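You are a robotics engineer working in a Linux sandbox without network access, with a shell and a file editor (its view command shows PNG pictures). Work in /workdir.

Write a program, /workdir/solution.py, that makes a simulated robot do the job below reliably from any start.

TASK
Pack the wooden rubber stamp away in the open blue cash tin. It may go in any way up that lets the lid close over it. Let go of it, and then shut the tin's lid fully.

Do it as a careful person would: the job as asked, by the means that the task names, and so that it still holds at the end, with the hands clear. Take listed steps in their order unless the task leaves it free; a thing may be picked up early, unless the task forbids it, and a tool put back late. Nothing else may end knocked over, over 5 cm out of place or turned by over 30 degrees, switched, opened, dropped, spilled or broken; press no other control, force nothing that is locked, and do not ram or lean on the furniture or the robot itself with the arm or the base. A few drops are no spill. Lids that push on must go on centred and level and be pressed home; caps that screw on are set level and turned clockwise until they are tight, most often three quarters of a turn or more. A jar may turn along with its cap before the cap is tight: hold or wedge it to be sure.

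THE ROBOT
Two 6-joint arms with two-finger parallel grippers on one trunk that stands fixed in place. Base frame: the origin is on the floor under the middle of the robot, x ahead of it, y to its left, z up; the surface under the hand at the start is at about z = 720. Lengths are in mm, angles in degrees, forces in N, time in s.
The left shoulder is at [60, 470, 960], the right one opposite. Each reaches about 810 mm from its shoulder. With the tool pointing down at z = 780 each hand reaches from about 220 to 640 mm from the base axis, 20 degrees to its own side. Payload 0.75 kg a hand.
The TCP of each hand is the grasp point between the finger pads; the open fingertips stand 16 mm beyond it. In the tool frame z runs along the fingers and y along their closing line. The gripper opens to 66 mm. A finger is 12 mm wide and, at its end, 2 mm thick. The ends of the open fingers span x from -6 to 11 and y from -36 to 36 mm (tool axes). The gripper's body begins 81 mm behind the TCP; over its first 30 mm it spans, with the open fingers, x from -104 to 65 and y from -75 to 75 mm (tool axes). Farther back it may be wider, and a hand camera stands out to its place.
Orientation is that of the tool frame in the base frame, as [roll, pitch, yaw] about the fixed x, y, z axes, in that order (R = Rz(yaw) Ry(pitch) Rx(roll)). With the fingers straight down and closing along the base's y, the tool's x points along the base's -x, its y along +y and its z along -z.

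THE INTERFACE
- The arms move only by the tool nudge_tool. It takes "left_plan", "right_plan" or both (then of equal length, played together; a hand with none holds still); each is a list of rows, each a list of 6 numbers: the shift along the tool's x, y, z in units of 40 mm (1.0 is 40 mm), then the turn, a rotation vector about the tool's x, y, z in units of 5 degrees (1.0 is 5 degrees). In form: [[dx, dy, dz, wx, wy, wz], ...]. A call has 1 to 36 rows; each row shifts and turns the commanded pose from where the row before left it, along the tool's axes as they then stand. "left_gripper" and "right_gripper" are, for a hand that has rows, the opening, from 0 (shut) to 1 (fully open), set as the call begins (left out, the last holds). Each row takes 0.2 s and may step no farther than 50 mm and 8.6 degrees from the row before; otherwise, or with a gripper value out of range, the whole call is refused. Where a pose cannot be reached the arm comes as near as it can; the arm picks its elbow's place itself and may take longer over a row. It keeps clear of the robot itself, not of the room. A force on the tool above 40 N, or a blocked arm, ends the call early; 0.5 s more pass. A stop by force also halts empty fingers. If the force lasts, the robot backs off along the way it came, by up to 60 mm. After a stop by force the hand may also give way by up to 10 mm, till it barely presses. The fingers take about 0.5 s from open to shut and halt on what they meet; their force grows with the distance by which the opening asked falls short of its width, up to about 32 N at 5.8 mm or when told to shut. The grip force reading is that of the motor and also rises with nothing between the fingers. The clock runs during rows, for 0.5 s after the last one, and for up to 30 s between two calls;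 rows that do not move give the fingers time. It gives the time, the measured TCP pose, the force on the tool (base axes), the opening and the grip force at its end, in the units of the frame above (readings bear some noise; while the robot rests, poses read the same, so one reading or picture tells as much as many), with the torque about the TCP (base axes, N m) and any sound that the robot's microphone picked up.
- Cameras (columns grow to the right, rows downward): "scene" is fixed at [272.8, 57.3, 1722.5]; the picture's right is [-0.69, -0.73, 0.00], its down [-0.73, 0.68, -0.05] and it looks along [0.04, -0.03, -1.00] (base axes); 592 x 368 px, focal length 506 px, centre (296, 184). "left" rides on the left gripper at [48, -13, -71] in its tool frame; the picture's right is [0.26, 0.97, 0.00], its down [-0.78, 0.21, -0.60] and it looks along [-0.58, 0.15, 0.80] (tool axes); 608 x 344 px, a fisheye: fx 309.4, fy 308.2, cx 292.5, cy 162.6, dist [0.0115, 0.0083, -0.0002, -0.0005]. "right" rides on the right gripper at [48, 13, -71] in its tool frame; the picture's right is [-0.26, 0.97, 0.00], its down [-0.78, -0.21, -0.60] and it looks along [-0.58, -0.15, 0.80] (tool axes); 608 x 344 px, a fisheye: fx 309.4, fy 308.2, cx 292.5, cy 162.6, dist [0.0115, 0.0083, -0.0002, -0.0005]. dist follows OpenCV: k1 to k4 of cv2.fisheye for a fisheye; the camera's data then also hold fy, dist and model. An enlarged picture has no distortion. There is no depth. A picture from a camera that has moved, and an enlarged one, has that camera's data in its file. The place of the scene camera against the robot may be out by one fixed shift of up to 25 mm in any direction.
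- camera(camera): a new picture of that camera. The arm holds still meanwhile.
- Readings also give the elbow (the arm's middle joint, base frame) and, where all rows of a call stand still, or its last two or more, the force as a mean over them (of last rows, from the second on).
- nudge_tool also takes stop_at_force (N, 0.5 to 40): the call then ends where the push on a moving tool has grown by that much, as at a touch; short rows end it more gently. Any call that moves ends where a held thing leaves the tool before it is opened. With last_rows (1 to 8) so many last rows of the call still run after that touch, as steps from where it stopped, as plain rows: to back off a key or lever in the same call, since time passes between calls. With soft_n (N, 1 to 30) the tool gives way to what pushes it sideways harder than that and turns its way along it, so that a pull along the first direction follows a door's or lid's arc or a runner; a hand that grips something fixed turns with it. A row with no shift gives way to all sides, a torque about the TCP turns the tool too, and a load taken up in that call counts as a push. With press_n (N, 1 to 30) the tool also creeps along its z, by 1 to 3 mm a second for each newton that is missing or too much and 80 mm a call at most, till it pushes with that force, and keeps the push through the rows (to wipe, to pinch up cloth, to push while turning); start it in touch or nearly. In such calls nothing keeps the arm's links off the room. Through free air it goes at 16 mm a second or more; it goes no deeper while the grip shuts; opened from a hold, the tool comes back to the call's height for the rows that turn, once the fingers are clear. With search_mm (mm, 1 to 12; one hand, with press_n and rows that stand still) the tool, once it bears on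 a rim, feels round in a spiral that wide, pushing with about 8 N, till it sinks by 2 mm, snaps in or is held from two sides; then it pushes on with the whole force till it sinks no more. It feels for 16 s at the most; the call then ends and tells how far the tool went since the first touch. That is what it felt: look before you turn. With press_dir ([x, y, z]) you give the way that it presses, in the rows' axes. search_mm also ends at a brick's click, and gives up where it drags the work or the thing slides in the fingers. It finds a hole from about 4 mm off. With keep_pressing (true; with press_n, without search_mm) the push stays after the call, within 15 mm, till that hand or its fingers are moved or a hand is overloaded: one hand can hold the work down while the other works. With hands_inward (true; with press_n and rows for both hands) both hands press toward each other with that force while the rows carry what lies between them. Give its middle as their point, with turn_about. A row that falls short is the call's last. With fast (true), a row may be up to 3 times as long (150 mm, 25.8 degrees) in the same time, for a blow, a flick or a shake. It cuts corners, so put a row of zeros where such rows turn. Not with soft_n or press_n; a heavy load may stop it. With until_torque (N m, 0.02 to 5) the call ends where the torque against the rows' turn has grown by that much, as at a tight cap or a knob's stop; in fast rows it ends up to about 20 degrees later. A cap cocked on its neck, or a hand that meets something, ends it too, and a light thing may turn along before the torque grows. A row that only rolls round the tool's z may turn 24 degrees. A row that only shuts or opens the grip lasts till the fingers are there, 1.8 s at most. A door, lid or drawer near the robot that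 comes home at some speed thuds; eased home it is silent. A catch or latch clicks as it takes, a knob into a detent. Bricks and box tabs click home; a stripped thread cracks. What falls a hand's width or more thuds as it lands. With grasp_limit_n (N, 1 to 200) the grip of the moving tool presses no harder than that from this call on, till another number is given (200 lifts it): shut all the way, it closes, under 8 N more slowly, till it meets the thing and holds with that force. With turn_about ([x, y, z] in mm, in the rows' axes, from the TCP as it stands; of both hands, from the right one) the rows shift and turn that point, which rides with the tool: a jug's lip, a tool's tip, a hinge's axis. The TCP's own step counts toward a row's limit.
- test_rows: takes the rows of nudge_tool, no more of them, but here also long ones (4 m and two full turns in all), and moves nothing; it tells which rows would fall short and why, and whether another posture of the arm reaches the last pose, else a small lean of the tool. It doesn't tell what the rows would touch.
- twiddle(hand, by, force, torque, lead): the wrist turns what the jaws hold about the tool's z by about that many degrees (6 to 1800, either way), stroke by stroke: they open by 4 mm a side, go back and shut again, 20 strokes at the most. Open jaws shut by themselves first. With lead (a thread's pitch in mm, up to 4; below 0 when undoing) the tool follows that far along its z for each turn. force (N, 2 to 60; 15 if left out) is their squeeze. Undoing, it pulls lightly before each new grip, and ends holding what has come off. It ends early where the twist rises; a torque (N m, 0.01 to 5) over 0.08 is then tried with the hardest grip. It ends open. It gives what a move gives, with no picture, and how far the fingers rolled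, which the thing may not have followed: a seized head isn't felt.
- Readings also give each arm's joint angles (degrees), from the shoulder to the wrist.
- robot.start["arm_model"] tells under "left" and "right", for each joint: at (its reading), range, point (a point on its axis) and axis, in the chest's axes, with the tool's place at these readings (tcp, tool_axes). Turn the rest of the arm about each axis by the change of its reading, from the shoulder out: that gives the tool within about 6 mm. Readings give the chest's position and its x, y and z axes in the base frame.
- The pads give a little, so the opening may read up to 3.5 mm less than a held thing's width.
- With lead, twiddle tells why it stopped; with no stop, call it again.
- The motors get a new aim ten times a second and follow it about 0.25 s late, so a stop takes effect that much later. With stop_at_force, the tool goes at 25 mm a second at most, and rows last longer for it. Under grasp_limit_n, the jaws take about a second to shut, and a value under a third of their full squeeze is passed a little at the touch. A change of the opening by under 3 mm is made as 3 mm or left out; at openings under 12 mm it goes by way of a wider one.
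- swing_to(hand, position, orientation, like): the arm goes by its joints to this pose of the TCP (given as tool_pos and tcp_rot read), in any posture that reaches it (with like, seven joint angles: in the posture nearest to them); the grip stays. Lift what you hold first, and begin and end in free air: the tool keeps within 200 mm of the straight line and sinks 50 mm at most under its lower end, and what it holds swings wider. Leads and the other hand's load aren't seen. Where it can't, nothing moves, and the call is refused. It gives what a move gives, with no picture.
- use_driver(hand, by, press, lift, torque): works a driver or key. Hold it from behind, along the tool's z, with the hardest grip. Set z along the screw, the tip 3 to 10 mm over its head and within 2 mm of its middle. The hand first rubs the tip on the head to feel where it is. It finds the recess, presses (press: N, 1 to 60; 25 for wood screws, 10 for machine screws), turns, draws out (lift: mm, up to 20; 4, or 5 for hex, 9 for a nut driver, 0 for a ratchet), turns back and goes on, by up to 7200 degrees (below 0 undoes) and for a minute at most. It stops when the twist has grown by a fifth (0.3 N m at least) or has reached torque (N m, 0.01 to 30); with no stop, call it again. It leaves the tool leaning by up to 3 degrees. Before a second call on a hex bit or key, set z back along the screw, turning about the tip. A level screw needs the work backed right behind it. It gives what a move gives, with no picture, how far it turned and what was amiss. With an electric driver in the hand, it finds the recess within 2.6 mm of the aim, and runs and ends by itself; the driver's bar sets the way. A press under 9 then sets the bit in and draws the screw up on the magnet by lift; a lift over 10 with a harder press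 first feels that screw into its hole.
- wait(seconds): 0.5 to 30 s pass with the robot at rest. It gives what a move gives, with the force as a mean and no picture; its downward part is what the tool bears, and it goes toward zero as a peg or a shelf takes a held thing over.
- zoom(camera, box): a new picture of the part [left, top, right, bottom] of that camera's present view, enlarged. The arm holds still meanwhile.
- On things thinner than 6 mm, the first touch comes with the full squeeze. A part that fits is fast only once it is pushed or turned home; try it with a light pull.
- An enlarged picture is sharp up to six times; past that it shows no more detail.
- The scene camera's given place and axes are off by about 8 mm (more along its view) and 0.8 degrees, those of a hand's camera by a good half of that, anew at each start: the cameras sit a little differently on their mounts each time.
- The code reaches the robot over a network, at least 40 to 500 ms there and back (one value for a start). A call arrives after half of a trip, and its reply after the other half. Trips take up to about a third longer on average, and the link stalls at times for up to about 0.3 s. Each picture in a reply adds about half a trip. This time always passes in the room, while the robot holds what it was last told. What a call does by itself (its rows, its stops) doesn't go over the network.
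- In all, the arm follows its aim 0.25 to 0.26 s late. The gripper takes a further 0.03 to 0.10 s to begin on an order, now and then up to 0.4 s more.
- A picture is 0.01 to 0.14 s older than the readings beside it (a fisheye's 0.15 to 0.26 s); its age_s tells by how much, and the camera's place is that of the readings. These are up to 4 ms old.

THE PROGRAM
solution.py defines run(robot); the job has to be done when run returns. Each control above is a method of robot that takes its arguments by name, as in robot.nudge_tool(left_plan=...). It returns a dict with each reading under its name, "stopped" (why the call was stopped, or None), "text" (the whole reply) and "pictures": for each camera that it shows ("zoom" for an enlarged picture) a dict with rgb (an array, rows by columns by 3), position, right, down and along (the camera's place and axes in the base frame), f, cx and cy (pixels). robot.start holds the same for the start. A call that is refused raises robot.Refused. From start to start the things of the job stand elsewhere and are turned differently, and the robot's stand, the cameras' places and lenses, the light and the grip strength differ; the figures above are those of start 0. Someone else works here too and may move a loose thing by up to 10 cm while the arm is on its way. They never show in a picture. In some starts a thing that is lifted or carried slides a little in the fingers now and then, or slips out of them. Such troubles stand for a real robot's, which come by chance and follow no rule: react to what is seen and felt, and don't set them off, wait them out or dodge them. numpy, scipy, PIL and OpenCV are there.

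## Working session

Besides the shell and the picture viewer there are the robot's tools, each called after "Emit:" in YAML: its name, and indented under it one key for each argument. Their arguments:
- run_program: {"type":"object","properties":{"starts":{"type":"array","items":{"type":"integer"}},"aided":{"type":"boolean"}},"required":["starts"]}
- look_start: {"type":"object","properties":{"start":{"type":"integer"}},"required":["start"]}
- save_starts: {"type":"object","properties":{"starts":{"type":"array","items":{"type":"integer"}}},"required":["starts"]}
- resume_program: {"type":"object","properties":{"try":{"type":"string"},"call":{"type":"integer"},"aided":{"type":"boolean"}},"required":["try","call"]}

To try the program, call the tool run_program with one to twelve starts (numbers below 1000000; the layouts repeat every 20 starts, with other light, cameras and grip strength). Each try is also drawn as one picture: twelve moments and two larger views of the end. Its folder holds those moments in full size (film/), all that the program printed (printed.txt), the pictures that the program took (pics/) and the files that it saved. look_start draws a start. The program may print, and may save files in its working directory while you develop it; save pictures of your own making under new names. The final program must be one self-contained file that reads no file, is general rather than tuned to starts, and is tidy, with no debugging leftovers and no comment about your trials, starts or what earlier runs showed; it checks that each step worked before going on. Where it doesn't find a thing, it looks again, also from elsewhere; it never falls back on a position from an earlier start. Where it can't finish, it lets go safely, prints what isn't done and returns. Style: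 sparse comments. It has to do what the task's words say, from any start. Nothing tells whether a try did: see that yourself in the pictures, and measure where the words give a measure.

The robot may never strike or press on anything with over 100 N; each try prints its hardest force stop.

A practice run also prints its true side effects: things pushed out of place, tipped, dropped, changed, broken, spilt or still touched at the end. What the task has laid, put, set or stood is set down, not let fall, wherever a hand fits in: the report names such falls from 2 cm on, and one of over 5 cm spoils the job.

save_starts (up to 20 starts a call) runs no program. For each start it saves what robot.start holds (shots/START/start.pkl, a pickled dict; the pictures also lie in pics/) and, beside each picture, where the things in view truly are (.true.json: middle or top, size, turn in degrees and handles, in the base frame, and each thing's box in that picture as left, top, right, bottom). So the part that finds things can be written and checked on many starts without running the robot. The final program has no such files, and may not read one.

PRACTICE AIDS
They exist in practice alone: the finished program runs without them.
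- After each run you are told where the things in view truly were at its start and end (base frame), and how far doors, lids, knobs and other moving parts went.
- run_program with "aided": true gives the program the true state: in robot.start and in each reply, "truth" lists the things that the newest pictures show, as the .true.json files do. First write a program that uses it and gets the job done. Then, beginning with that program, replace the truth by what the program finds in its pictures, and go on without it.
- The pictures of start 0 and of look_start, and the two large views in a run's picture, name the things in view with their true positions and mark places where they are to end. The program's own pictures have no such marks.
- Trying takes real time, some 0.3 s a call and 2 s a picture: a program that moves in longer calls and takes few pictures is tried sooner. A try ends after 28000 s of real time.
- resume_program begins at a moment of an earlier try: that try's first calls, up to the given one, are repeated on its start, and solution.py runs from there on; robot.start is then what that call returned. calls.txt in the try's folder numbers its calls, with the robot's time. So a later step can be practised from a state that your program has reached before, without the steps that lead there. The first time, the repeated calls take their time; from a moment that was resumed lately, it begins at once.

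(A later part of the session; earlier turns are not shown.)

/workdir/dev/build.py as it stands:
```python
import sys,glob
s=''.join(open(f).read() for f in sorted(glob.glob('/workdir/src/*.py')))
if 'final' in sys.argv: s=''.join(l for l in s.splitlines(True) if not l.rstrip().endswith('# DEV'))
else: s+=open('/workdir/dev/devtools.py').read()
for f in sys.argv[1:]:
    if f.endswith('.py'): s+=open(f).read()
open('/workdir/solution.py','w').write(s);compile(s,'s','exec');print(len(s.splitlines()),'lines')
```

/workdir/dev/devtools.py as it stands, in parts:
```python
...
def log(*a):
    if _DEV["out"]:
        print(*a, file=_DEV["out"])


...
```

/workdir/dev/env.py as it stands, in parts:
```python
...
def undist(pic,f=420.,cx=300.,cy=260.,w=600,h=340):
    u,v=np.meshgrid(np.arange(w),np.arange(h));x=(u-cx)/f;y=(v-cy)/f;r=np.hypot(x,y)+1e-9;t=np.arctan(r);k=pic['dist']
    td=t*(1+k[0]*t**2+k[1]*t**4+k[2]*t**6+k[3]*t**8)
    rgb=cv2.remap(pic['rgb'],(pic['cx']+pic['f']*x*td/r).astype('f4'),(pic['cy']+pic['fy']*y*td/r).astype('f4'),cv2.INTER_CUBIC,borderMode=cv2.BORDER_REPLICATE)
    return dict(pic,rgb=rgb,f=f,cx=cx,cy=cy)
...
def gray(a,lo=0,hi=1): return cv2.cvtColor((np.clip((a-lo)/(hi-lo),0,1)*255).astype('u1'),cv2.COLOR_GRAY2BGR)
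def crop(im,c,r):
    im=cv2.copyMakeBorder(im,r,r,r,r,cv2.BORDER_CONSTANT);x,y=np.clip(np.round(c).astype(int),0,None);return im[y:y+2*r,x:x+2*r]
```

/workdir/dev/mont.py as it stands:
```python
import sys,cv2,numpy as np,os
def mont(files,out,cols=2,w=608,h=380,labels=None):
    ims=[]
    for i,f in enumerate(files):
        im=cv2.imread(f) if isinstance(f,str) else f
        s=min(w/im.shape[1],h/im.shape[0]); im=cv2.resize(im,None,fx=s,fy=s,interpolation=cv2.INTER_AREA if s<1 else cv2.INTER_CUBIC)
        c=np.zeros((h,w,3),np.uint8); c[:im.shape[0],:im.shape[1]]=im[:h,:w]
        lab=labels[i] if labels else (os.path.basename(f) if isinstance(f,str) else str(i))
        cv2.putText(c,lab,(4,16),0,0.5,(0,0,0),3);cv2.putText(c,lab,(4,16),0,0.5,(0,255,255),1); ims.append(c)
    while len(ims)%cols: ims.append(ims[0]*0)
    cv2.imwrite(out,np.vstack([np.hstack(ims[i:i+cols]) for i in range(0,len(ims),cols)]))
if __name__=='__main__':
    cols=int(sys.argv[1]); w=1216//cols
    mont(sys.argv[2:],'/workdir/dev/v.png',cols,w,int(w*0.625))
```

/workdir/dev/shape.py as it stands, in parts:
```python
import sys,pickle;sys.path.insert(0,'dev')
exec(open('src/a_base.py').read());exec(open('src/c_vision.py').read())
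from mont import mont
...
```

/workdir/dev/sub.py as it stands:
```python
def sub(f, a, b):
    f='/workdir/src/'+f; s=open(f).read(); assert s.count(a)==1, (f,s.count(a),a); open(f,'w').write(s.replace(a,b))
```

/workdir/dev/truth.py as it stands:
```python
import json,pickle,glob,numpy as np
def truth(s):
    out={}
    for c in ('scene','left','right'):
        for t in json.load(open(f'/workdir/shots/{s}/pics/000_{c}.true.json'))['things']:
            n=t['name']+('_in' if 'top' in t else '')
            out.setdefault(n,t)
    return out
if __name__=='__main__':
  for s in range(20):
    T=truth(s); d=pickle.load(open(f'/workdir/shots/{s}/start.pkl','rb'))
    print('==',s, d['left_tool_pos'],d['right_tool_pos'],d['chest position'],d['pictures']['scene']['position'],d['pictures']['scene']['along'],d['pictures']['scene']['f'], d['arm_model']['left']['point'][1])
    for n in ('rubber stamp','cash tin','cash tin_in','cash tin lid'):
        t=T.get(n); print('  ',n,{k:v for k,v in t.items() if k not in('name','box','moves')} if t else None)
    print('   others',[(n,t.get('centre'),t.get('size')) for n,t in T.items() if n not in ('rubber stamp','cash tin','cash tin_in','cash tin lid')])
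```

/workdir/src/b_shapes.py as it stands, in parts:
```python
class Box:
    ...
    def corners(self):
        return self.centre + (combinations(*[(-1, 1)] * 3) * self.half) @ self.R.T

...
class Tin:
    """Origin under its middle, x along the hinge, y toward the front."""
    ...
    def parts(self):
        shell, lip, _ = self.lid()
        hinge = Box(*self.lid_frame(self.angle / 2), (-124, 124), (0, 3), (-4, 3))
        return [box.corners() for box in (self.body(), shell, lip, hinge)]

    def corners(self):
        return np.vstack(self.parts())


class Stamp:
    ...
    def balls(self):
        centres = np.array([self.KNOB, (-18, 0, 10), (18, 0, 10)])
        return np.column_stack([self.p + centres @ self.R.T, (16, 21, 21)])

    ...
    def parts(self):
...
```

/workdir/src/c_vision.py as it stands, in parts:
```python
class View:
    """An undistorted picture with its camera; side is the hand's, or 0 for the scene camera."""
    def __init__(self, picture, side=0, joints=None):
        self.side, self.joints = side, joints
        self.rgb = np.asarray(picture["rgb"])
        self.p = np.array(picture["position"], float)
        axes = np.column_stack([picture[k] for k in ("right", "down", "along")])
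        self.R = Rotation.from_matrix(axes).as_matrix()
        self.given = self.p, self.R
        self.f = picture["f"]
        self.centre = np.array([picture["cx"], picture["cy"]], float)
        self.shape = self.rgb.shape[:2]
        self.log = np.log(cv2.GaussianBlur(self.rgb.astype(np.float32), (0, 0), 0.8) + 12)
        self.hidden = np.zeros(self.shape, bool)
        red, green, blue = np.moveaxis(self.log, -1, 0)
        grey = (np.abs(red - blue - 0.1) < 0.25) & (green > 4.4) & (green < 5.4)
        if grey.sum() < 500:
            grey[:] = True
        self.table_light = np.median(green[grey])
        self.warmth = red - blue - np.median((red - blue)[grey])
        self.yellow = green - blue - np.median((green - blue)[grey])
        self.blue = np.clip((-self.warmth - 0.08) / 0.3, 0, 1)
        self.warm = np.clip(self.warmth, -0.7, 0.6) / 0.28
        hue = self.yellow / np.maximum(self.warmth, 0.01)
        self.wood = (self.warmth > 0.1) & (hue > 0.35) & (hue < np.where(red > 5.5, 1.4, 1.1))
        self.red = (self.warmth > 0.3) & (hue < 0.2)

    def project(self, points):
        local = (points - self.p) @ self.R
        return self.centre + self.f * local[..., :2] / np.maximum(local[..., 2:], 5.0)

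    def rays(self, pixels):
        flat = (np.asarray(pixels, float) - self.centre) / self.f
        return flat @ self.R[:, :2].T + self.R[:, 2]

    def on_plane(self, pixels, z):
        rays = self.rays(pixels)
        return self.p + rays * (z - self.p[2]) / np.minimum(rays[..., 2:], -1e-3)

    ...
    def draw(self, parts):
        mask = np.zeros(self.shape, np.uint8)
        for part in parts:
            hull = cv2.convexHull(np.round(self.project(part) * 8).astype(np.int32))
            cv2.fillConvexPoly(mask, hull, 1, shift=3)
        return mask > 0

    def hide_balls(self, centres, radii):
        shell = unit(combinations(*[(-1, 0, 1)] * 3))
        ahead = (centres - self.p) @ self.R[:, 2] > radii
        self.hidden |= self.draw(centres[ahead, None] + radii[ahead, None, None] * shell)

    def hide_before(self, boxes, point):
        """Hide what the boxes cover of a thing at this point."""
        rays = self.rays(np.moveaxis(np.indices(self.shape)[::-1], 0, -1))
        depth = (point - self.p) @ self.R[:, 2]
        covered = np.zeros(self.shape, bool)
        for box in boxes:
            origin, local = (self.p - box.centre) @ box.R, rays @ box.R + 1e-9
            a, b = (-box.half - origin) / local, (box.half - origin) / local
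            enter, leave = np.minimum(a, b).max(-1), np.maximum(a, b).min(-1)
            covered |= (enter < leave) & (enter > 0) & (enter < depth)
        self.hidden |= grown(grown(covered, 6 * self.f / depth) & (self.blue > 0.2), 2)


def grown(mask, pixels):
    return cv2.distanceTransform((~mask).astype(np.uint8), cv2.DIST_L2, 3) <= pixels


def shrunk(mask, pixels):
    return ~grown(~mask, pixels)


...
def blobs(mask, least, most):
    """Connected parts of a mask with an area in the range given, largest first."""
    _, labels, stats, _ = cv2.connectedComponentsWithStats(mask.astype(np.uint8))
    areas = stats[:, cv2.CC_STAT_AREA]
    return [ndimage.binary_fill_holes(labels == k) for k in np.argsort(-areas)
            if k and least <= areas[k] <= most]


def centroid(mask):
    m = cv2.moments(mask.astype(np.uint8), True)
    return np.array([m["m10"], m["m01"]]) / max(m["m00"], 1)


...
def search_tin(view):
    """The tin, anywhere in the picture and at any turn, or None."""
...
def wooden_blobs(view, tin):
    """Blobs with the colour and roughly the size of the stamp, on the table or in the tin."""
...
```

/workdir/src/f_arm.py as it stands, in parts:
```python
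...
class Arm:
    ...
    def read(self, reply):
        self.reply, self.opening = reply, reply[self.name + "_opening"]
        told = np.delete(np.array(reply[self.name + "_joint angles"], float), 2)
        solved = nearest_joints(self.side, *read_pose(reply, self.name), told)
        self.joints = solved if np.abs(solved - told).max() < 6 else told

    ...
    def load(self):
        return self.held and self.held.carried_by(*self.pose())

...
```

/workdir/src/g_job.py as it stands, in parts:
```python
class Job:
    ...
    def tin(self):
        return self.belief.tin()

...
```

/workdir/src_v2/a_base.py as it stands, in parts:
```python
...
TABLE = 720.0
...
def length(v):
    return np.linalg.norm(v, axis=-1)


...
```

```bash
cd /workdir && cat > dev/t6.py <<'E'
exec(open('/workdir/dev/env.py').read())
from multiprocessing import Pool
def one(s):
    d=pickle.load(open(f'shots/{s}/start.pkl','rb'));T=truth(s)
    class Rb: start=d
    job=Job(Rb());v=job.overview
    for a in job.arms.values(): c,r=a.balls();v.hide_balls(c,r+10)
    tt=Tin(T['cash tin']['centre'],T['cash tin']['yaw'],105)
    g=search_tin(v);tin=g or tt
    st=T.get('rubber stamp');c=v.project(np.array(st['centre'])) if st else np.array([200,200.])
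    hid=v.hidden[int(c[1])-12:int(c[1])+13,int(c[0])-12:int(c[0])+13].mean()
    B=sorted([v.on_plane(centroid(b),750) for b in wooden_blobs(v,tin)],key=lambda p:length(p-tin.p))
    ds=[length(p-st['centre']) for p in B] if st else []
    rank=int(np.argmin(ds)) if ds and min(ds)<55 else None
    return s,(g and int(length(g.p-tt.p)),g and round((g.yaw-tt.yaw+180)%360-180),round(v.hidden[v.draw(tt.parts())].mean(),2).item()),rank,round(hid,2).item(),round(v.table_light.item(),2),v.rgb[...,::-1]
with Pool(2) as P: R=P.map(one,list(range(300,340)))
for r in R: print(*r[:5],'<<<' if r[1][0] is None or r[2] is None else '')
S=[r for r in R if r[1][0] is None or r[2] is None and r[3]<0.5][:9]
if S: mont([r[5] for r in S],'dev/v.png',3,440,274,[str(r[0]) for r in S])
E
python3 dev/t6.py
```

```text
multiprocessing.pool.RemoteTraceback: 
"""
Traceback (most recent call last):
  File "/workdir/dev/t6.py", line 8, in one
    tt=Tin(T['cash tin']['centre'],T['cash tin']['yaw'],105)
           ~^^^^^^^^^^^^
KeyError: 'cash tin'
"""

The above exception was the direct cause of the following exception:

Traceback (most recent call last):
  File "/workdir/dev/t6.py", line 16, in <module>
    with Pool(2) as P: R=P.map(one,list(range(300,340)))
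                         ~~~~~^^^^^^^^^^^^^^^^^^^^^^^^^^
KeyError: 'cash tin'
```

View /workdir/dev/v.png

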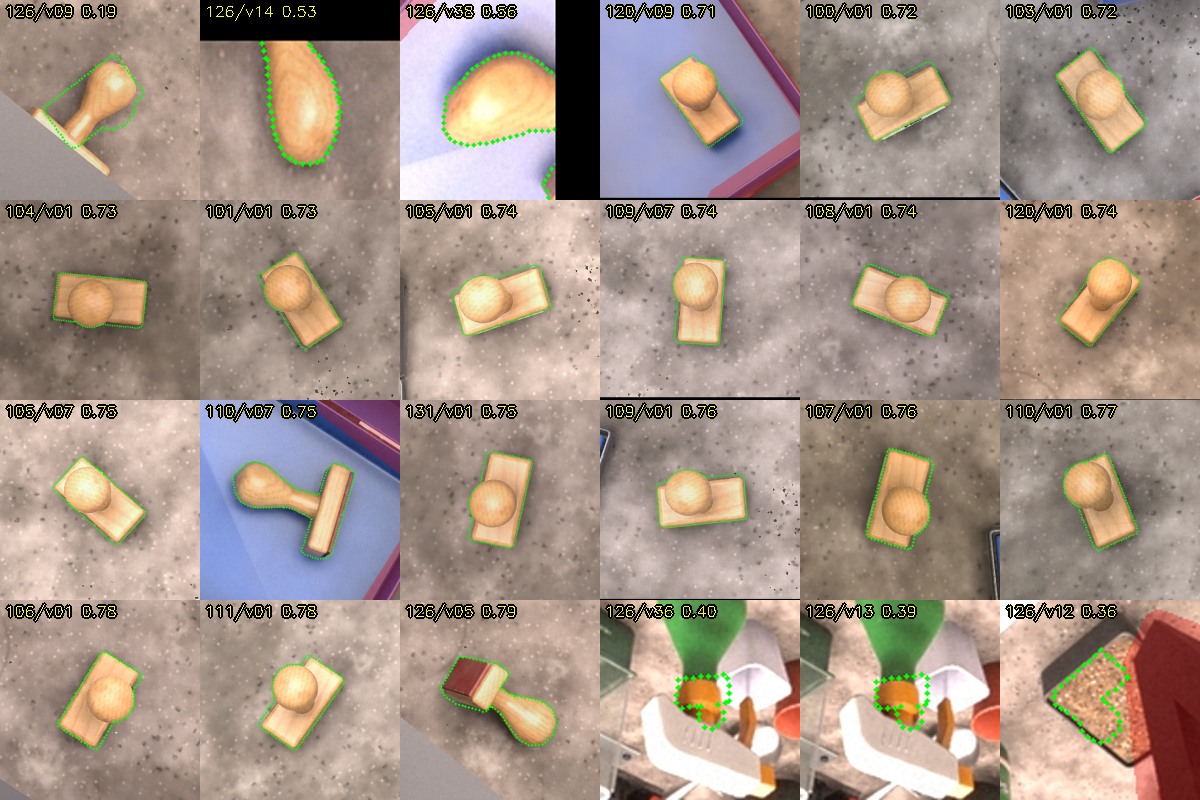

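```bash
cd /workdir && sed -i "s/;T=truth(s)$/;T={**truth(s%20),**truth(s)}/" dev/t6.py && sed -i "s/tt=Tin(T\['cash tin'\]\['centre'\],T\['cash tin'\]\['yaw'\],105)/ct=T.get('cash tin') or T['cash tin_in'];tt=Tin(ct.get('centre') or ct['top'],ct['yaw'],105)/" dev/t6.py && python3 dev/t6.py
```

```text
300 (11, 0, 0.0) 0 0.37 5.09 
301 (19, 0, 0.04) 0 0.0 4.94 
302 (9, 0, 0.14) 0 0.09 4.96 
303 (34, 1, 0.04) 0 0.0 4.84 
304 (23, 0, 0.07) 0 0.49 4.99 
305 (16, -1, 0.0) 0 0.0 5.05 
306 (35, 1, 0.0) None 0.0 5.13 <<<
307 (28, 0, 0.07) 0 0.0 4.87 
308 (15, 0, 0.14) 0 0.0 4.97 
309 (1, 1, 0.0) 0 0.0 4.91 
310 (12, 1, 0.0) 0 0.0 4.88 
311 (9, 0, 0.0) 0 0.0 5.0 
312 (13, 0, 0.03) 0 0.1 4.76 
313 (17, 1, 0.0) 0 0.0 4.99 
314 (11, 0, 0.0) 0 0.0 4.99 
315 (20, 0, 0.0) 0 0.0 5.09 
316 (12, 0, 0.05) 0 0.0 5.0 
317 (11, 0, 0.01) 0 0.0 4.95 
318 (23, 1, 0.0) 0 0.0 5.09 
319 (16, -1, 0.0) 0 0.0 5.06 
320 (20, 0, 0.04) 0 0.0 4.78 
321 (26, -1, 0.0) 0 0.0 4.84 
322 (2, 1, 0.0) 0 0.0 4.87 
323 (13, 0, 0.1) 0 0.0 4.82 
324 (7, 0, 0.0) 0 0.0 5.15 
325 (13, -1, 0.0) 0 0.0 5.14 
326 (26, 0, 0.0) 0 0.0 4.93 
327 (36, 0, 0.31) 0 0.02 4.93 
328 (19, 0, 0.0) 0 0.0 4.47 
329 (12, 1, 0.0) 0 0.0 5.01 
330 (18, 0, 0.24) 0 0.0 4.81 
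331 (7, 1, 0.14) 0 0.14 4.91 
332 (19, 1, 0.0) 0 0.0 4.86 
333 (9, 0, 0.0) 0 0.0 5.13 
334 (13, 1, 0.02) 0 0.0 5.08 
335 (10, 0, 0.0) 0 0.0 4.93 
336 (11, -1, 0.01) 0 0.0 5.02 
337 (38, 1, 0.0) 0 0.0 5.09 
338 (22, 0, 0.0) 0 0.0 4.95 
339 (22, -1, 0.0) 0 0.0 4.89 
```

```bash
cd /workdir && cat > dev/t.py <<'E'
exec(open('dev/env.py').read())
s=306;d=pickle.load(open(f'shots/{s}/start.pkl','rb'));T=truth(s)
v=View(d['pictures']['scene'])
tin=search_tin(v);print(tin.p,tin.yaw,v.table_light,v.scale(),T['rubber stamp']['centre'])
B=wooden_blobs(v,tin);print([v.on_plane(centroid(b),750) for b in B])
scale, level = v.scale(), np.full(v.shape, 0.13)
inside = shrunk(v.draw(tin.parts()), 5 * scale)
level[inside] = np.clip(np.percentile(v.warmth[inside], 70) + 0.2, -0.25, 0);print(level[inside][0])
m0 = (v.warmth > level); m0 &= inside | (v.log[..., 0] > v.table_light - 0.6)
m1 = shrunk(grown(m0, 1.2 * scale), 1.2 * scale)
m1 = ndimage.binary_propagation(shrunk(m1, 1.5 * scale), mask=m1)
glare = (v.log[..., 1] > v.table_light + 0.15) & (v.blue < 0.6)
m2 = m1| glare & shrunk(grown(m1, 15 * scale), 15 * scale)
m3 = grown(shrunk(ndimage.binary_fill_holes(m2), 3 * scale), 3 * scale)
c=v.project(np.array(T['rubber stamp']['centre']))
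for b in blobs(m3,3,1e4):
    if length(centroid(b)-c)<40: print(b.sum()/scale**2,v.wood[b].mean(),v.log[...,0][b].mean(),np.percentile(v.warmth[b],[10,50,90]).round(2).tolist(),np.percentile(v.yellow[b],[10,50,90]).round(2).tolist())
mont([crop(x,c,50) for x in (v.rgb[...,::-1],gray(v.warmth,-.3,.3),gray(m0*1.))],'dev/v.png',3,330,330,['rgb','warmth','m0'])
E
python3 dev/t.py
```

```text
[440.8 193.1 720. ] 176.88781653058888 5.1252065 0.4235570254987731 [262.0, -58.0, 759.0]
[array([ 504.8, -479.8,  750. ]), array([267.9, 303. , 750. ]), array([ 722.2, -591. ,  750. ]), array([794.2, 583.2, 750. ]), array([274. , 147.1, 750. ]), array([ 592.8, -496.1,  750. ]), array([ 734.5, -392.1,  750. ]), array([239.1, 503.6, 750. ]), array([631.1,  52.7, 750. ]), array([351.4, 811.9, 750. ]), array([ 596. , -353.8,  750. ]), array([860.4,  -6.6, 750. ]), array([ 881.6, -591. ,  750. ]), array([ 788.5, -434.8,  750. ]), array([270.3, 251.2, 750. ]), array([566.1,  82.3, 750. ])]
-0.25
328.8730092190166 1.0 5.41387 [0.12, 0.13, 0.13] [0.05, 0.06, 0.07]
27.870594001611575 1.0 5.282622 [0.13, 0.13, 0.13] [0.06, 0.07, 0.07]
```

View /workdir/dev/v.png

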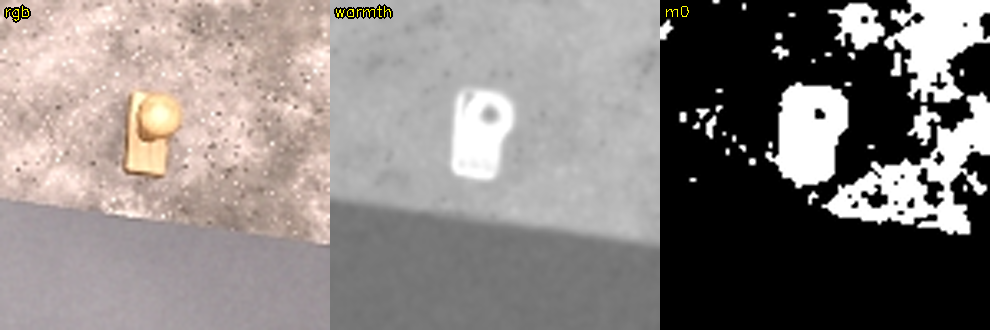

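```bash
cd /workdir && cat > dev/t7.py <<'E'
exec(open('dev/env.py').read())
import json
np.set_printoptions(precision=2)
def ref(v,tt):
    px=np.moveaxis(np.indices(v.shape)[::-1],0,-1);P=v.on_plane(px,TABLE)
    on=(P[...,0]>230)&(P[...,0]<650)&(np.abs(P[...,1])<400)
    tin=v.draw(tt.parts());r,g,b=np.moveaxis(v.log,-1,0)
    m=on&~grown(tin,35*v.scale())&(g>3.9)
    fl=shrunk(v.draw([Box(tt.p,tt.R,(-80,80),(-40,40),(3,4)).corners()]),2)
    if m.sum()<500: return np.full(7,np.nan)
    return np.array([np.median((r-b)[m]),np.median((g-b)[m]),np.median(g[m]),np.median(v.warmth[m]),np.median(g[m])-v.table_light,np.median((r-b)[fl]) if fl.sum()>200 else np.nan, np.median(v.warmth[fl]) if fl.sum()>200 else np.nan])
if __name__=='__main__':
  A={}
  for s in list(range(20))+list(range(300,340)):
    d=pickle.load(open(f'shots/{s}/start.pkl','rb'));T={**truth(s%20),**truth(s)}
    ct=T.get('cash tin') or T['cash tin_in'];tt=Tin(ct.get('centre') or ct['top'],ct['yaw'],105)
    for c in ('scene','left','right'):
        p=d['pictures'][c];A[s,c]=ref(View(p if c=='scene' else undist(p)),tt)
  print('r-b g-b g | err warmth, err light | floor r-b, floor warmth')
  for c in ('scene','left','right'):
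    X=np.array([a for k,a in A.items() if k[1]==c]);print(c);print(np.nanpercentile(X,[0,10,50,90,100],axis=0))
  for k,a in A.items():
    if abs(a[3])>0.04 or abs(a[4])>0.2: print(k,a)
E
python3 dev/t7.py; ls runs/024_start126/pics | head -8; cat runs/024_start126/pics/$(ls runs/024_start126/pics | grep json | sed -n 12p)
```

```text
r-b g-b g | err warmth, err light | floor r-b, floor warmth
scene
[[-0.01 -0.03  4.28 -0.05 -0.19 -0.56 -0.76]
 [ 0.05 -0.01  4.93  0.    0.02 -0.48 -0.58]
 [ 0.15  0.04  5.03  0.01  0.08 -0.37 -0.5 ]
 [ 0.22  0.08  5.19  0.02  0.2  -0.27 -0.36]
 [ 0.27  0.12  5.25  0.11  0.27 -0.15 -0.28]]
left
[[-0.   -0.02  4.84 -0.07 -0.18 -0.75 -0.86]
 [ 0.04 -0.    4.95 -0.01 -0.07 -0.53 -0.69]
 [ 0.14  0.04  5.11 -0.    0.01 -0.41 -0.55]
 [ 0.22  0.09  5.22  0.    0.04 -0.24 -0.37]
 [ 0.29  0.12  5.51  0.    0.23  0.16 -0.1 ]]
right
[[-0.29 -0.12  4.93 -0.32 -0.12 -1.08 -1.11]
 [ 0.08  0.02  5.   -0.   -0.03 -0.56 -0.75]
 [ 0.16  0.05  5.15  0.   -0.   -0.04 -0.12]
 [ 0.21  0.09  5.27  0.    0.01  0.14 -0.06]
 [ 0.24  0.13  5.37  0.    0.05  0.17 -0.03]]
(0, 'scene') [ 0.   -0.01  5.03  0.05  0.14 -0.33 -0.28]
(1, 'scene') [ 0.2   0.08  5.15  0.02  0.2  -0.29 -0.48]
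(3, 'scene') [ 0.17  0.04  4.96  0.1   0.19 -0.35 -0.43]
(6, 'right') [-0.29 -0.12  5.09 -0.32 -0.08 -1.08 -1.11]
(8, 'scene') [ 0.02 -0.01  4.81 -0.05 -0.02 -0.42 -0.49]
(10, 'scene') [ 0.05 -0.01  5.1   0.02  0.27 -0.54 -0.56]
(300, 'left') [ 0.06  0.03  5.51 -0.01  0.23 -0.15 -0.22]
(303, 'scene') [ 0.13  0.04  5.08  0.01  0.24 -0.39 -0.51]
(306, 'scene') [ 0.16  0.05  5.24  0.11  0.12 -0.49 -0.53]
(306, 'left') [ 0.04 -0.    5.21 -0.07  0.06 -0.33 -0.44]
(323, 'scene') [ 0.22  0.09  5.03  0.09  0.22 -0.3  -0.43]
(326, 'scene') [ 0.16  0.08  5.13  0.01  0.2  -0.27 -0.42]
(327, 'scene') [ 0.1   0.03  5.15  0.01  0.21 -0.36 -0.45]
(330, 'scene') [ 0.05  0.    5.03  0.01  0.22 -0.51 -0.56]
000_left.json
000_left.png
000_right.json
000_right.png
000_scene.json
000_scene.png
004_scene.json
004_scene.png
{"position": [384.4, 154.9, 1105.9], "right": [-0.7021, 0.712, 0.012], "down": [0.5754, 0.5572, 0.5987], "along": [0.4196, 0.4272, -0.8009], "f": 282.2, "cx": 293.9, "cy": 388.5, "age_s": 0.228}
```

```bash
cd /workdir && cat > dev/t8.py <<'E'
exec(open('dev/t7.py').read().split("if __name__")[0])
import re
from multiprocessing import Pool
def one(d):
    m=re.search(r'STATE tin \[\s*(\S+)\s+(\S+)\s*\] (\S+)',open(d+'/out.txt').read());tt=Tin((float(m[1]),float(m[2])),float(m[3]),105)
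    out=[]
    for f in sorted(glob.glob(d+'/pics/*.json')):
        if 'true' in f: continue
        p=json.load(open(f))
        if 'dist' in p: continue
        p['rgb']=cv2.imread(f[:-4]+'png')[...,::-1];v=View(p)
        out.append((f.split('/')[-1][:-5],'S' if v.p[2]>1400 else 'H',ref(v,tt)))
    return d,out
D=[d for p in sys.argv[1:] for d in sorted(glob.glob(p))]
with Pool(2) as P: R=P.map(one,D)
for d,out in R:
    print(d[-3:])
    for c in 'SH':
        print('  ',c,' '.join('%.2f'%a[0]+('(%+.2f)'%a[3] if abs(a[3])>0.03 else '') for n,k,a in out if k==c and a[0]==a[0]))
    print('    floor warmth',np.nanpercentile([a[6] for n,k,a in out],[0,50,90,100]))
E
python3 dev/t8.py 'runs/017_start10[0-6]' runs/024_start126 | cut -c1-420
```

```text
100
   S 0.10 0.10 0.10 0.10 0.10 0.10 0.10 0.10 0.10 0.10 0.10 0.10 0.10 0.10 0.10 0.10 0.10 0.10 0.10 0.10
   H 0.09 0.09 0.09 0.10 0.03 0.04 0.03 0.03 0.11 0.11 0.11 -0.01(-0.10) -0.09(-0.11) -0.09(-0.09) -0.07(-0.07) 0.02
    floor warmth [-0.87 -0.54 -0.51 -0.38]
101
   S 0.17 0.17 0.18 0.17 0.18 0.17 0.18 0.17 0.17 0.17 0.17 0.18 0.17 0.17 0.17 0.17 0.17 0.18 0.17 0.17
   H 0.15 0.15 0.15 0.15 0.21 0.22 0.11(-0.09) 0.22 0.22 0.22 0.22 0.21 0.21 0.16 0.21 0.22
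    floor warmth [-0.81 -0.54 -0.49 -0.11]
102
   S 0.17 0.18 0.18 0.18 0.18 0.18 0.18 0.18 0.18 0.18 0.17 0.18 0.18 0.18 0.18 0.18 0.17 0.18 0.18 0.18 0.18
   H -0.05(-0.09) 0.04 0.04 0.05 0.14 0.15 0.14 0.15 0.05 0.05 0.05 -0.03(-0.06) -0.08(-0.11) 0.12 0.14 0.15
    floor warmth [-0.64 -0.51 -0.41  0.18]
103
   S 0.05 0.05 0.05 0.05 0.05 0.05 0.06 0.05 0.05 0.05 0.05 0.05 0.05 0.04 0.05 0.05 0.05 0.05 0.05 0.05 0.05
   H 0.09 0.10 0.09 0.09 0.12 0.13 0.13 0.14 0.10 0.10 0.10 -0.02(-0.12) 0.10(+0.06) -0.02(-0.07) 0.07 0.08
    floor warmth [-0.91 -0.61 -0.56  0.3 ]
104
   S 0.21 0.21 0.22 0.21 0.21 0.21 0.22 0.21 0.21 0.21 0.21 0.21 0.21 0.21 0.21 0.21 0.21 0.21 0.21 0.21 0.21
   H 0.18(+0.04) 0.19 0.17 0.16 0.18 0.20 0.19 0.19 0.19 0.20 0.22 0.18 0.05(-0.12) 0.04(-0.07) 0.05(-0.08) 0.16
    floor warmth [-0.74 -0.5  -0.47 -0.46]
105
   S 0.18 0.18 0.18 0.18 0.18 0.18 0.18 0.18 0.18 0.18 0.18 0.18 0.18 0.18 0.18 0.18 0.18 0.18 0.18 0.18 0.18 0.18 0.18 0.18 0.18 0.18 0.18 0.18
   H 0.15 0.16 0.16 0.16 0.19 0.19 0.19 0.17 0.17 0.17 0.16 0.16 0.19 0.19 0.20 0.18 0.18(+0.04) 0.19 0.19 0.19
    floor warmth [-0.93 -0.51 -0.43  0.14]
106
   S 0.17 0.19 0.19 0.19 0.19 0.19 0.20 0.19 0.19 0.19 0.19 0.19 0.19 0.19 0.20 0.19 0.19 0.19 0.19 0.19 0.19 0.19
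   H 0.13 0.13 0.13 0.13 0.15 0.15 0.15 0.15 0.16 0.16 0.16 0.15 0.14 0.15 0.15
    floor warmth [-0.87 -0.57 -0.29 -0.11]
126
   S 0.19 0.22 0.21 0.21 0.21 0.21 0.22 0.21 0.21 0.21 0.21 0.21 0.21 0.22 0.21 0.21 0.21 0.21 0.21 0.21 0.22 0.21 0.21 0.21 0.21 0.21 0.21 0.21 0.21 0.21 0.22 0.22 0.21 0.21 0.21 0.21 0.21 0.22 0.22 0.21 0.21 0.21 0.21 0.21 0.21 0.21 0.22 0.21 0.21 0.21 0.21 0.21 0.21 0.21 0.21 0.21 0.21 0.21 0.21 0.21 0.21 0.21 0.21
   H 0.18 0.18 0.18 0.18 0.19(-0.05) 0.20(-0.06) 0.25 0.25 0.19 0.19 0.20 0.25 0.26 0.19 0.18 0.21 0.21 0.20 0.19 0.21 0.27 0.27 0.26 0.27 0.27 0.15(-0.07) 0.18(+0.07) 0.18(-0.08) 0.26 0.19 0.26 0.26 0.18 0.25 0.24 0.26 0.20(-0.05) 0.23 0.25
    floor warmth [-0.82 -0.42 -0.26  0.01]
```

```bash
cd /workdir && python3 - <<'E'
exec(open('dev/sub.py').read())
sub('c_vision.py','''        grey = (np.abs(red - blue - 0.1) < 0.25) & (green > 4.4) & (green < 5.4)
        if grey.sum() < 500:
            grey[:] = True
        self.table_light = np.median(green[grey])
        self.warmth = red - blue - np.median((red - blue)[grey])
        self.yellow = green - blue - np.median((green - blue)[grey])
''','''        table = self.bare_table()
        self.table_light = np.median(green[table])
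        self.warmth = red - blue - np.median((red - blue)[table])
        self.yellow = green - blue - np.median((green - blue)[table])
''')
sub('c_vision.py','''    def project(self, points):
''','''    def bare_table(self):
        """Pixels of the grey table top, against which all colours are measured."""
        red, green, blue = np.moveaxis(self.log, -1, 0)
        x, y, _ = np.moveaxis(self.on_plane(self.pixels(), TABLE), -1, 0)
        lit = (green > min(4.4, np.percentile(green, 60))) & (green < 5.4)
        grey = lit & (np.abs(red - blue - 0.13) < 0.25)
        in_front = grey & (x > 220) & (x < 800) & (np.abs(y) < 600)
        return next((mask for mask in (in_front, grey) if mask.sum() > 500), np.ones(self.shape, bool))

    def pixels(self):
        return np.moveaxis(np.indices(self.shape)[::-1], 0, -1)

    def project(self, points):
''')
sub('c_vision.py','rays = self.rays(np.moveaxis(np.indices(self.shape)[::-1], 0, -1))','rays = self.rays(self.pixels())')
E
python3 dev/t7.py | tail -12; sed -i 's/list(range(300,340))/list(range(20))+list(range(300,340))/' dev/t6.py; python3 dev/t6.py | grep -E '<<<|^306|^328'; python3 dev/t5.py 'runs/024_*' 'runs/017_*' | cut -c1-170 | (head -6; tail -1); python3 dev/mont.py 2 shots/328/pics/000_scene.png shots/306/pics/000_scene.png
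```

```text
right
[[-0.29 -0.12  4.93 -0.33 -0.11 -1.08 -1.11]
 [ 0.08  0.02  5.   -0.   -0.03 -0.56 -0.75]
 [ 0.16  0.05  5.15 -0.   -0.   -0.04 -0.12]
 [ 0.21  0.09  5.27  0.    0.01  0.14 -0.06]
 [ 0.24  0.13  5.37  0.    0.06  0.17 -0.03]]
(0, 'scene') [ 0.   -0.01  5.03 -0.05 -0.03 -0.33 -0.38]
(6, 'right') [-0.29 -0.12  5.09 -0.33 -0.07 -1.08 -1.11]
(7, 'left') [ 0.06  0.01  4.95 -0.01 -0.2  -0.32 -0.39]
(8, 'scene') [ 0.02 -0.01  4.81 -0.05 -0.05 -0.42 -0.49]
(300, 'left') [ 0.06  0.03  5.51 -0.01  0.22 -0.15 -0.22]
(306, 'left') [ 0.04 -0.    5.21 -0.07  0.06 -0.33 -0.44]
1 (28, -2, 0.02) None 0.9 5.14 <<<
7 (9, 1, 0.03) None 0.78 5.01 <<<
306 (30, 1, 0.0) 0 0.0 5.23 
328 (19, 0, 0.0) 0 0.0 4.4 
true 42 [0.72, 0.75, 0.79, 0.88, 0.93]
  024_126/v09 0.19 side 0 iou 0.61 sole 1.00 [-2.3 -2.1 22.9] dtilt -89 0.3s
  024_126/v14 0.53 side 1 iou 0.95 sole 1.00 [-1.4 -4.4  0.4] dtilt 1 0.4s
  024_126/v38 0.56 side -1 iou 0.93 sole 1.00 [ 2.2 -3.6 -1.1] dtilt 1 0.4s
  024_120/v09 0.71 side 0 iou 0.94 sole 1.00 [ 1.1  0.8 -2.4] dtilt 1 0.3s
  017_100/v01 0.72 side 0 iou 0.93 sole 1.00 [ 3.7  2.5 -3.5] dtilt 3 0.4s
```

View /workdir/dev/v.png

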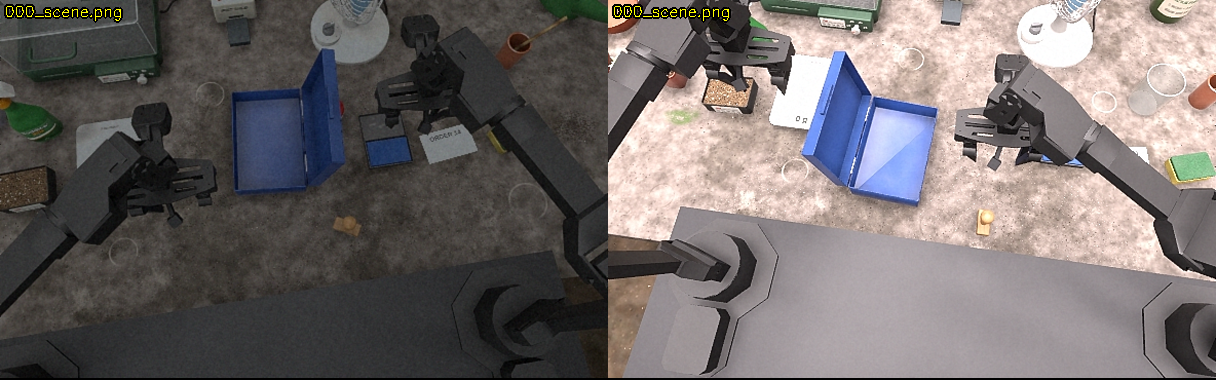

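```bash
cd /workdir && rm -rf src_v3 && cp -r src src_v3 && python3 dev/build.py
```

```text
1711 lines
```

Emit:
run_program:
  starts: [306,328,303,300]
  aided: true

```text
start 306: the program ran to its end; ended at 128 s after 78 calls; force stops 0; side effects: none; picture: runs/027_start306/film.png
truly, at the start (base frame, mm): rubber stamp middle [262.0, -58.0, 759.0], turned 0.0 degrees; cash tin top [409.0, 177.0, 724.0], turned 176.0 degrees; cash tin lid middle [417.0, 307.0, 854.0], turned to 105.0 degrees (shut 0.0, open 105.0); bench scale tare button middle [464.0, 375.0, 739.0], slid to -0.0 (shut 0.0, open 2.0); cash tin middle [409.0, 177.0, 746.0], turned 176.0 degrees; dial middle [590.0, -115.0, 768.0], turned to 0.0 degrees (shut 0.0, open 355.0); bench scale middle [550.0, 430.0, 729.0], turned -90.0 degrees; ink pad middle [510.0, -240.0, 728.0], turned -90.0 degrees; kitchen timer middle [590.0, -115.0, 737.0], turned -90.0 degrees
truly, at the end (base frame, mm): rubber stamp middle [457.0, 190.0, 740.0], turned -75.0 degrees; cash tin top [409.0, 177.0, 724.0], turned 176.0 degrees; cash tin lid middle [408.0, 175.0, 796.0], turned to -0.0 degrees (shut 0.0, open 105.0); bench scale tare button middle [464.0, 375.0, 739.0], slid to -0.0 (shut 0.0, open 2.0)
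truly, parts that move: cash tin lid turns from 0 (shut) to 105 (open) degrees: 105 at the start, -0 to 105 on the way, -0 at the end; bench scale tare button slides from 0 (shut) to 2 (open) mm: -0 at the start, -0 to -0 on the way, -0 at the end; dial turns from 0 (shut) to 355 (open) degrees: 0 at the start, 0 to 0 on the way, 0 at the end; thermostat dial turns from 0 (shut) to 180 (open) degrees: 0 at the start, 0 to 0 on the way, 0 at the end; plant mister trigger turns from 0 (shut) to 20 (open) degrees: -0 at the start, -0 to -0 on the way, -0 at the end
Done: the stamp lies in the tin and the lid is shut.

start 328: the program ran to its end; ended at 178 s after 84 calls; force stops 0; side effects: none; picture: runs/027_start328/film.png
truly, at the start (base frame, mm): rubber stamp middle [306.0, -205.0, 759.0], turned -119.0 degrees; cash tin top [539.0, -53.0, 724.0], turned -5.0 degrees; cash tin lid middle [527.0, -183.0, 854.0], turned to 105.0 degrees (shut 0.0, open 105.0); ink pad middle [510.0, -340.0, 728.0], turned -90.0 degrees; dial middle [590.0, -215.0, 768.0], turned to 0.0 degrees (shut 0.0, open 355.0); kitchen timer middle [590.0, -215.0, 737.0], turned -90.0 degrees; bench scale tare button middle [464.0, 275.0, 739.0], slid to -0.0 (shut 0.0, open 2.0); index card middle [475.0, -495.0, 721.0], turned -83.0 degrees; cash tin middle [539.0, -53.0, 746.0], turned -5.0 degrees; desk fan vanes middle [821.0, -275.0, 985.0], turned to 0.0 degrees (shut 0.0, open 180.0); mixing beaker middle [650.0, -550.0, 775.0], turned -90.0 degrees; bench scale middle [550.0, 330.0, 729.0], turned -90.0 degrees
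truly, at the end (base frame, mm): rubber stamp middle [516.0, -31.0, 740.0], turned 84.0 degrees; cash tin lid middle [540.0, -49.0, 796.0], turned to -0.0 degrees (shut 0.0, open 105.0)
truly, parts that move: cash tin lid turns from 0 (shut) to 105 (open) degrees: 105 at the start, -0 to 105 on the way, -0 at the end; dial turns from 0 (shut) to 355 (open) degrees: 0 at the start, 0 to 0 on the way, 0 at the end; bench scale tare button slides from 0 (shut) to 2 (open) mm: -0 at the start, -0 to -0 on the way, -0 at the end; desk fan vanes turns from 0 (shut) to 180 (open) degrees: 0 at the start, 0 to 0 on the way, 0 at the end; desk fan speed dial turns from 0 (shut) to 120 (open) degrees: 0 at the start, 0 to 0 on the way, 0 at the end; thermostat dial turns from 0 (shut) to 180 (open) degrees: 0 at the start, 0 to 0 on the way, 0 at the end; printer print key slides from 0 (shut) to 4 (open) mm: -0 at the start, -0 to -0 on the way, -0 at the end; printer power key slides from 0 (shut) to 4 (open) mm: -0 at the start, -0 to -0 on the way, -0 at the end
Done: the stamp lies in the tin and the lid is shut.

start 303: the program ran to its end; ended at 168 s after 79 calls; force stops 0; side effects: none; picture: runs/027_start303/film.png
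truly, at the start (base frame, mm): rubber stamp middle [474.0, -155.0, 759.0], turned 172.0 degrees; cash tin top [426.0, 38.0, 724.0], turned -122.0 degrees; cash tin lid middle [315.0, 107.0, 854.0], turned to 105.0 degrees (shut 0.0, open 105.0); cash tin middle [426.0, 38.0, 746.0], turned -122.0 degrees; bench scale tare button middle [464.0, 325.0, 739.0], slid to -0.0 (shut 0.0, open 2.0); dial middle [590.0, -165.0, 768.0], turned to 0.0 degrees (shut 0.0, open 355.0); bench scale middle [550.0, 380.0, 729.0], turned -90.0 degrees
truly, at the end (base frame, mm): rubber stamp middle [421.0, 34.0, 740.0], turned -18.0 degrees; cash tin top [427.0, 39.0, 724.0], turned -122.0 degrees; cash tin lid middle [429.0, 37.0, 796.0], turned to -0.0 degrees (shut 0.0, open 105.0); bench scale tare button middle [464.0, 325.0, 739.0], slid to -0.0 (shut 0.0, open 2.0)
truly, parts that move: cash tin lid turns from 0 (shut) to 105 (open) degrees: 105 at the start, -0 to 105 on the way, -0 at the end; bench scale tare button slides from 0 (shut) to 2 (open) mm: -0 at the start, -0 to -0 on the way, -0 at the end; dial turns from 0 (shut) to 355 (open) degrees: 0 at the start, 0 to 0 on the way, 0 at the end; desk fan vanes turns from 0 (shut) to 180 (open) degrees: 0 at the start, 0 to 0 on the way, 0 at the end; desk fan speed dial turns from 0 (shut) to 120 (open) degrees: 0 at the start, 0 to 0 on the way, 0 at the end; thermostat dial turns from 0 (shut) to 180 (open) degrees: 0 at the start, 0 to 0 on the way, 0 at the end
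Done: the stamp lies in the tin and the lid is shut.

start 300: the program ran to its end; ended at 139 s after 73 calls; force stops 0; side effects: none; picture: runs/027_start300/film.png
truly, at the start (base frame, mm): rubber stamp middle [307.0, -163.0, 759.0], turned 97.0 degrees; cash tin top [455.0, 37.0, 724.0], turned 170.0 degrees; cash tin lid middle [477.0, 165.0, 854.0], turned to 105.0 degrees (shut 0.0, open 105.0); cash tin middle [455.0, 37.0, 746.0], turned 170.0 degrees; dial middle [640.0, -215.0, 768.0], turned to 0.0 degrees (shut 0.0, open 355.0); ink pad middle [560.0, -340.0, 728.0], turned -90.0 degrees
truly, at the end (base frame, mm): rubber stamp middle [432.0, 53.0, 740.0], turned -13.0 degrees; cash tin top [457.0, 35.0, 724.0], turned 171.0 degrees; cash tin lid middle [457.0, 32.0, 796.0], turned to -0.0 degrees (shut 0.0, open 105.0)
truly, parts that move: cash tin lid turns from 0 (shut) to 105 (open) degrees: 105 at the start, -0 to 105 on the way, -0 at the end; dial turns from 0 (shut) to 355 (open) degrees: 0 at the start, 0 to 0 on the way, 0 at the end; bench scale tare button slides from 0 (shut) to 2 (open) mm: -0 at the start, -0 to -0 on the way, -0 at the end; thermostat dial turns from 0 (shut) to 180 (open) degrees: 0 at the start, 0 to 0 on the way, 0 at the end
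Done: the stamp lies in the tin and the lid is shut.
```

```bash
cd /workdir && python3 dev/rep.py runs/027_start* | cut -c1-400
```

```text
300 s0.73 pack 2.1R rel3.2 <tilt79 z723> s0.76 lid1.1 5.7° {'thud'} -0.0° -0.0° | refit min 0.82 bad updates []
303 s0.71 pack 1.1R rel1.0 <tilt80 z726> s0.89 lid0.0 7.3° {'thud'} -0.0° -0.0° | refit min 0.85 bad updates []
306 s0.76 pack 2.2L rel2.1 <tilt79 z723> s0.93 lid1.4 7.0° {'thud'} -0.0° -0.0° | refit min 0.75 bad updates [(0.5, 0.2), (0.37, 0.2), (0.37, 0.2)]
328 s0.76 pack 2.2R rel2.3 <tilt78 z727> s0.93 lid0.0 6.8° {'thud'} -0.0° -0.0° | refit min 0.85 bad updates []
```

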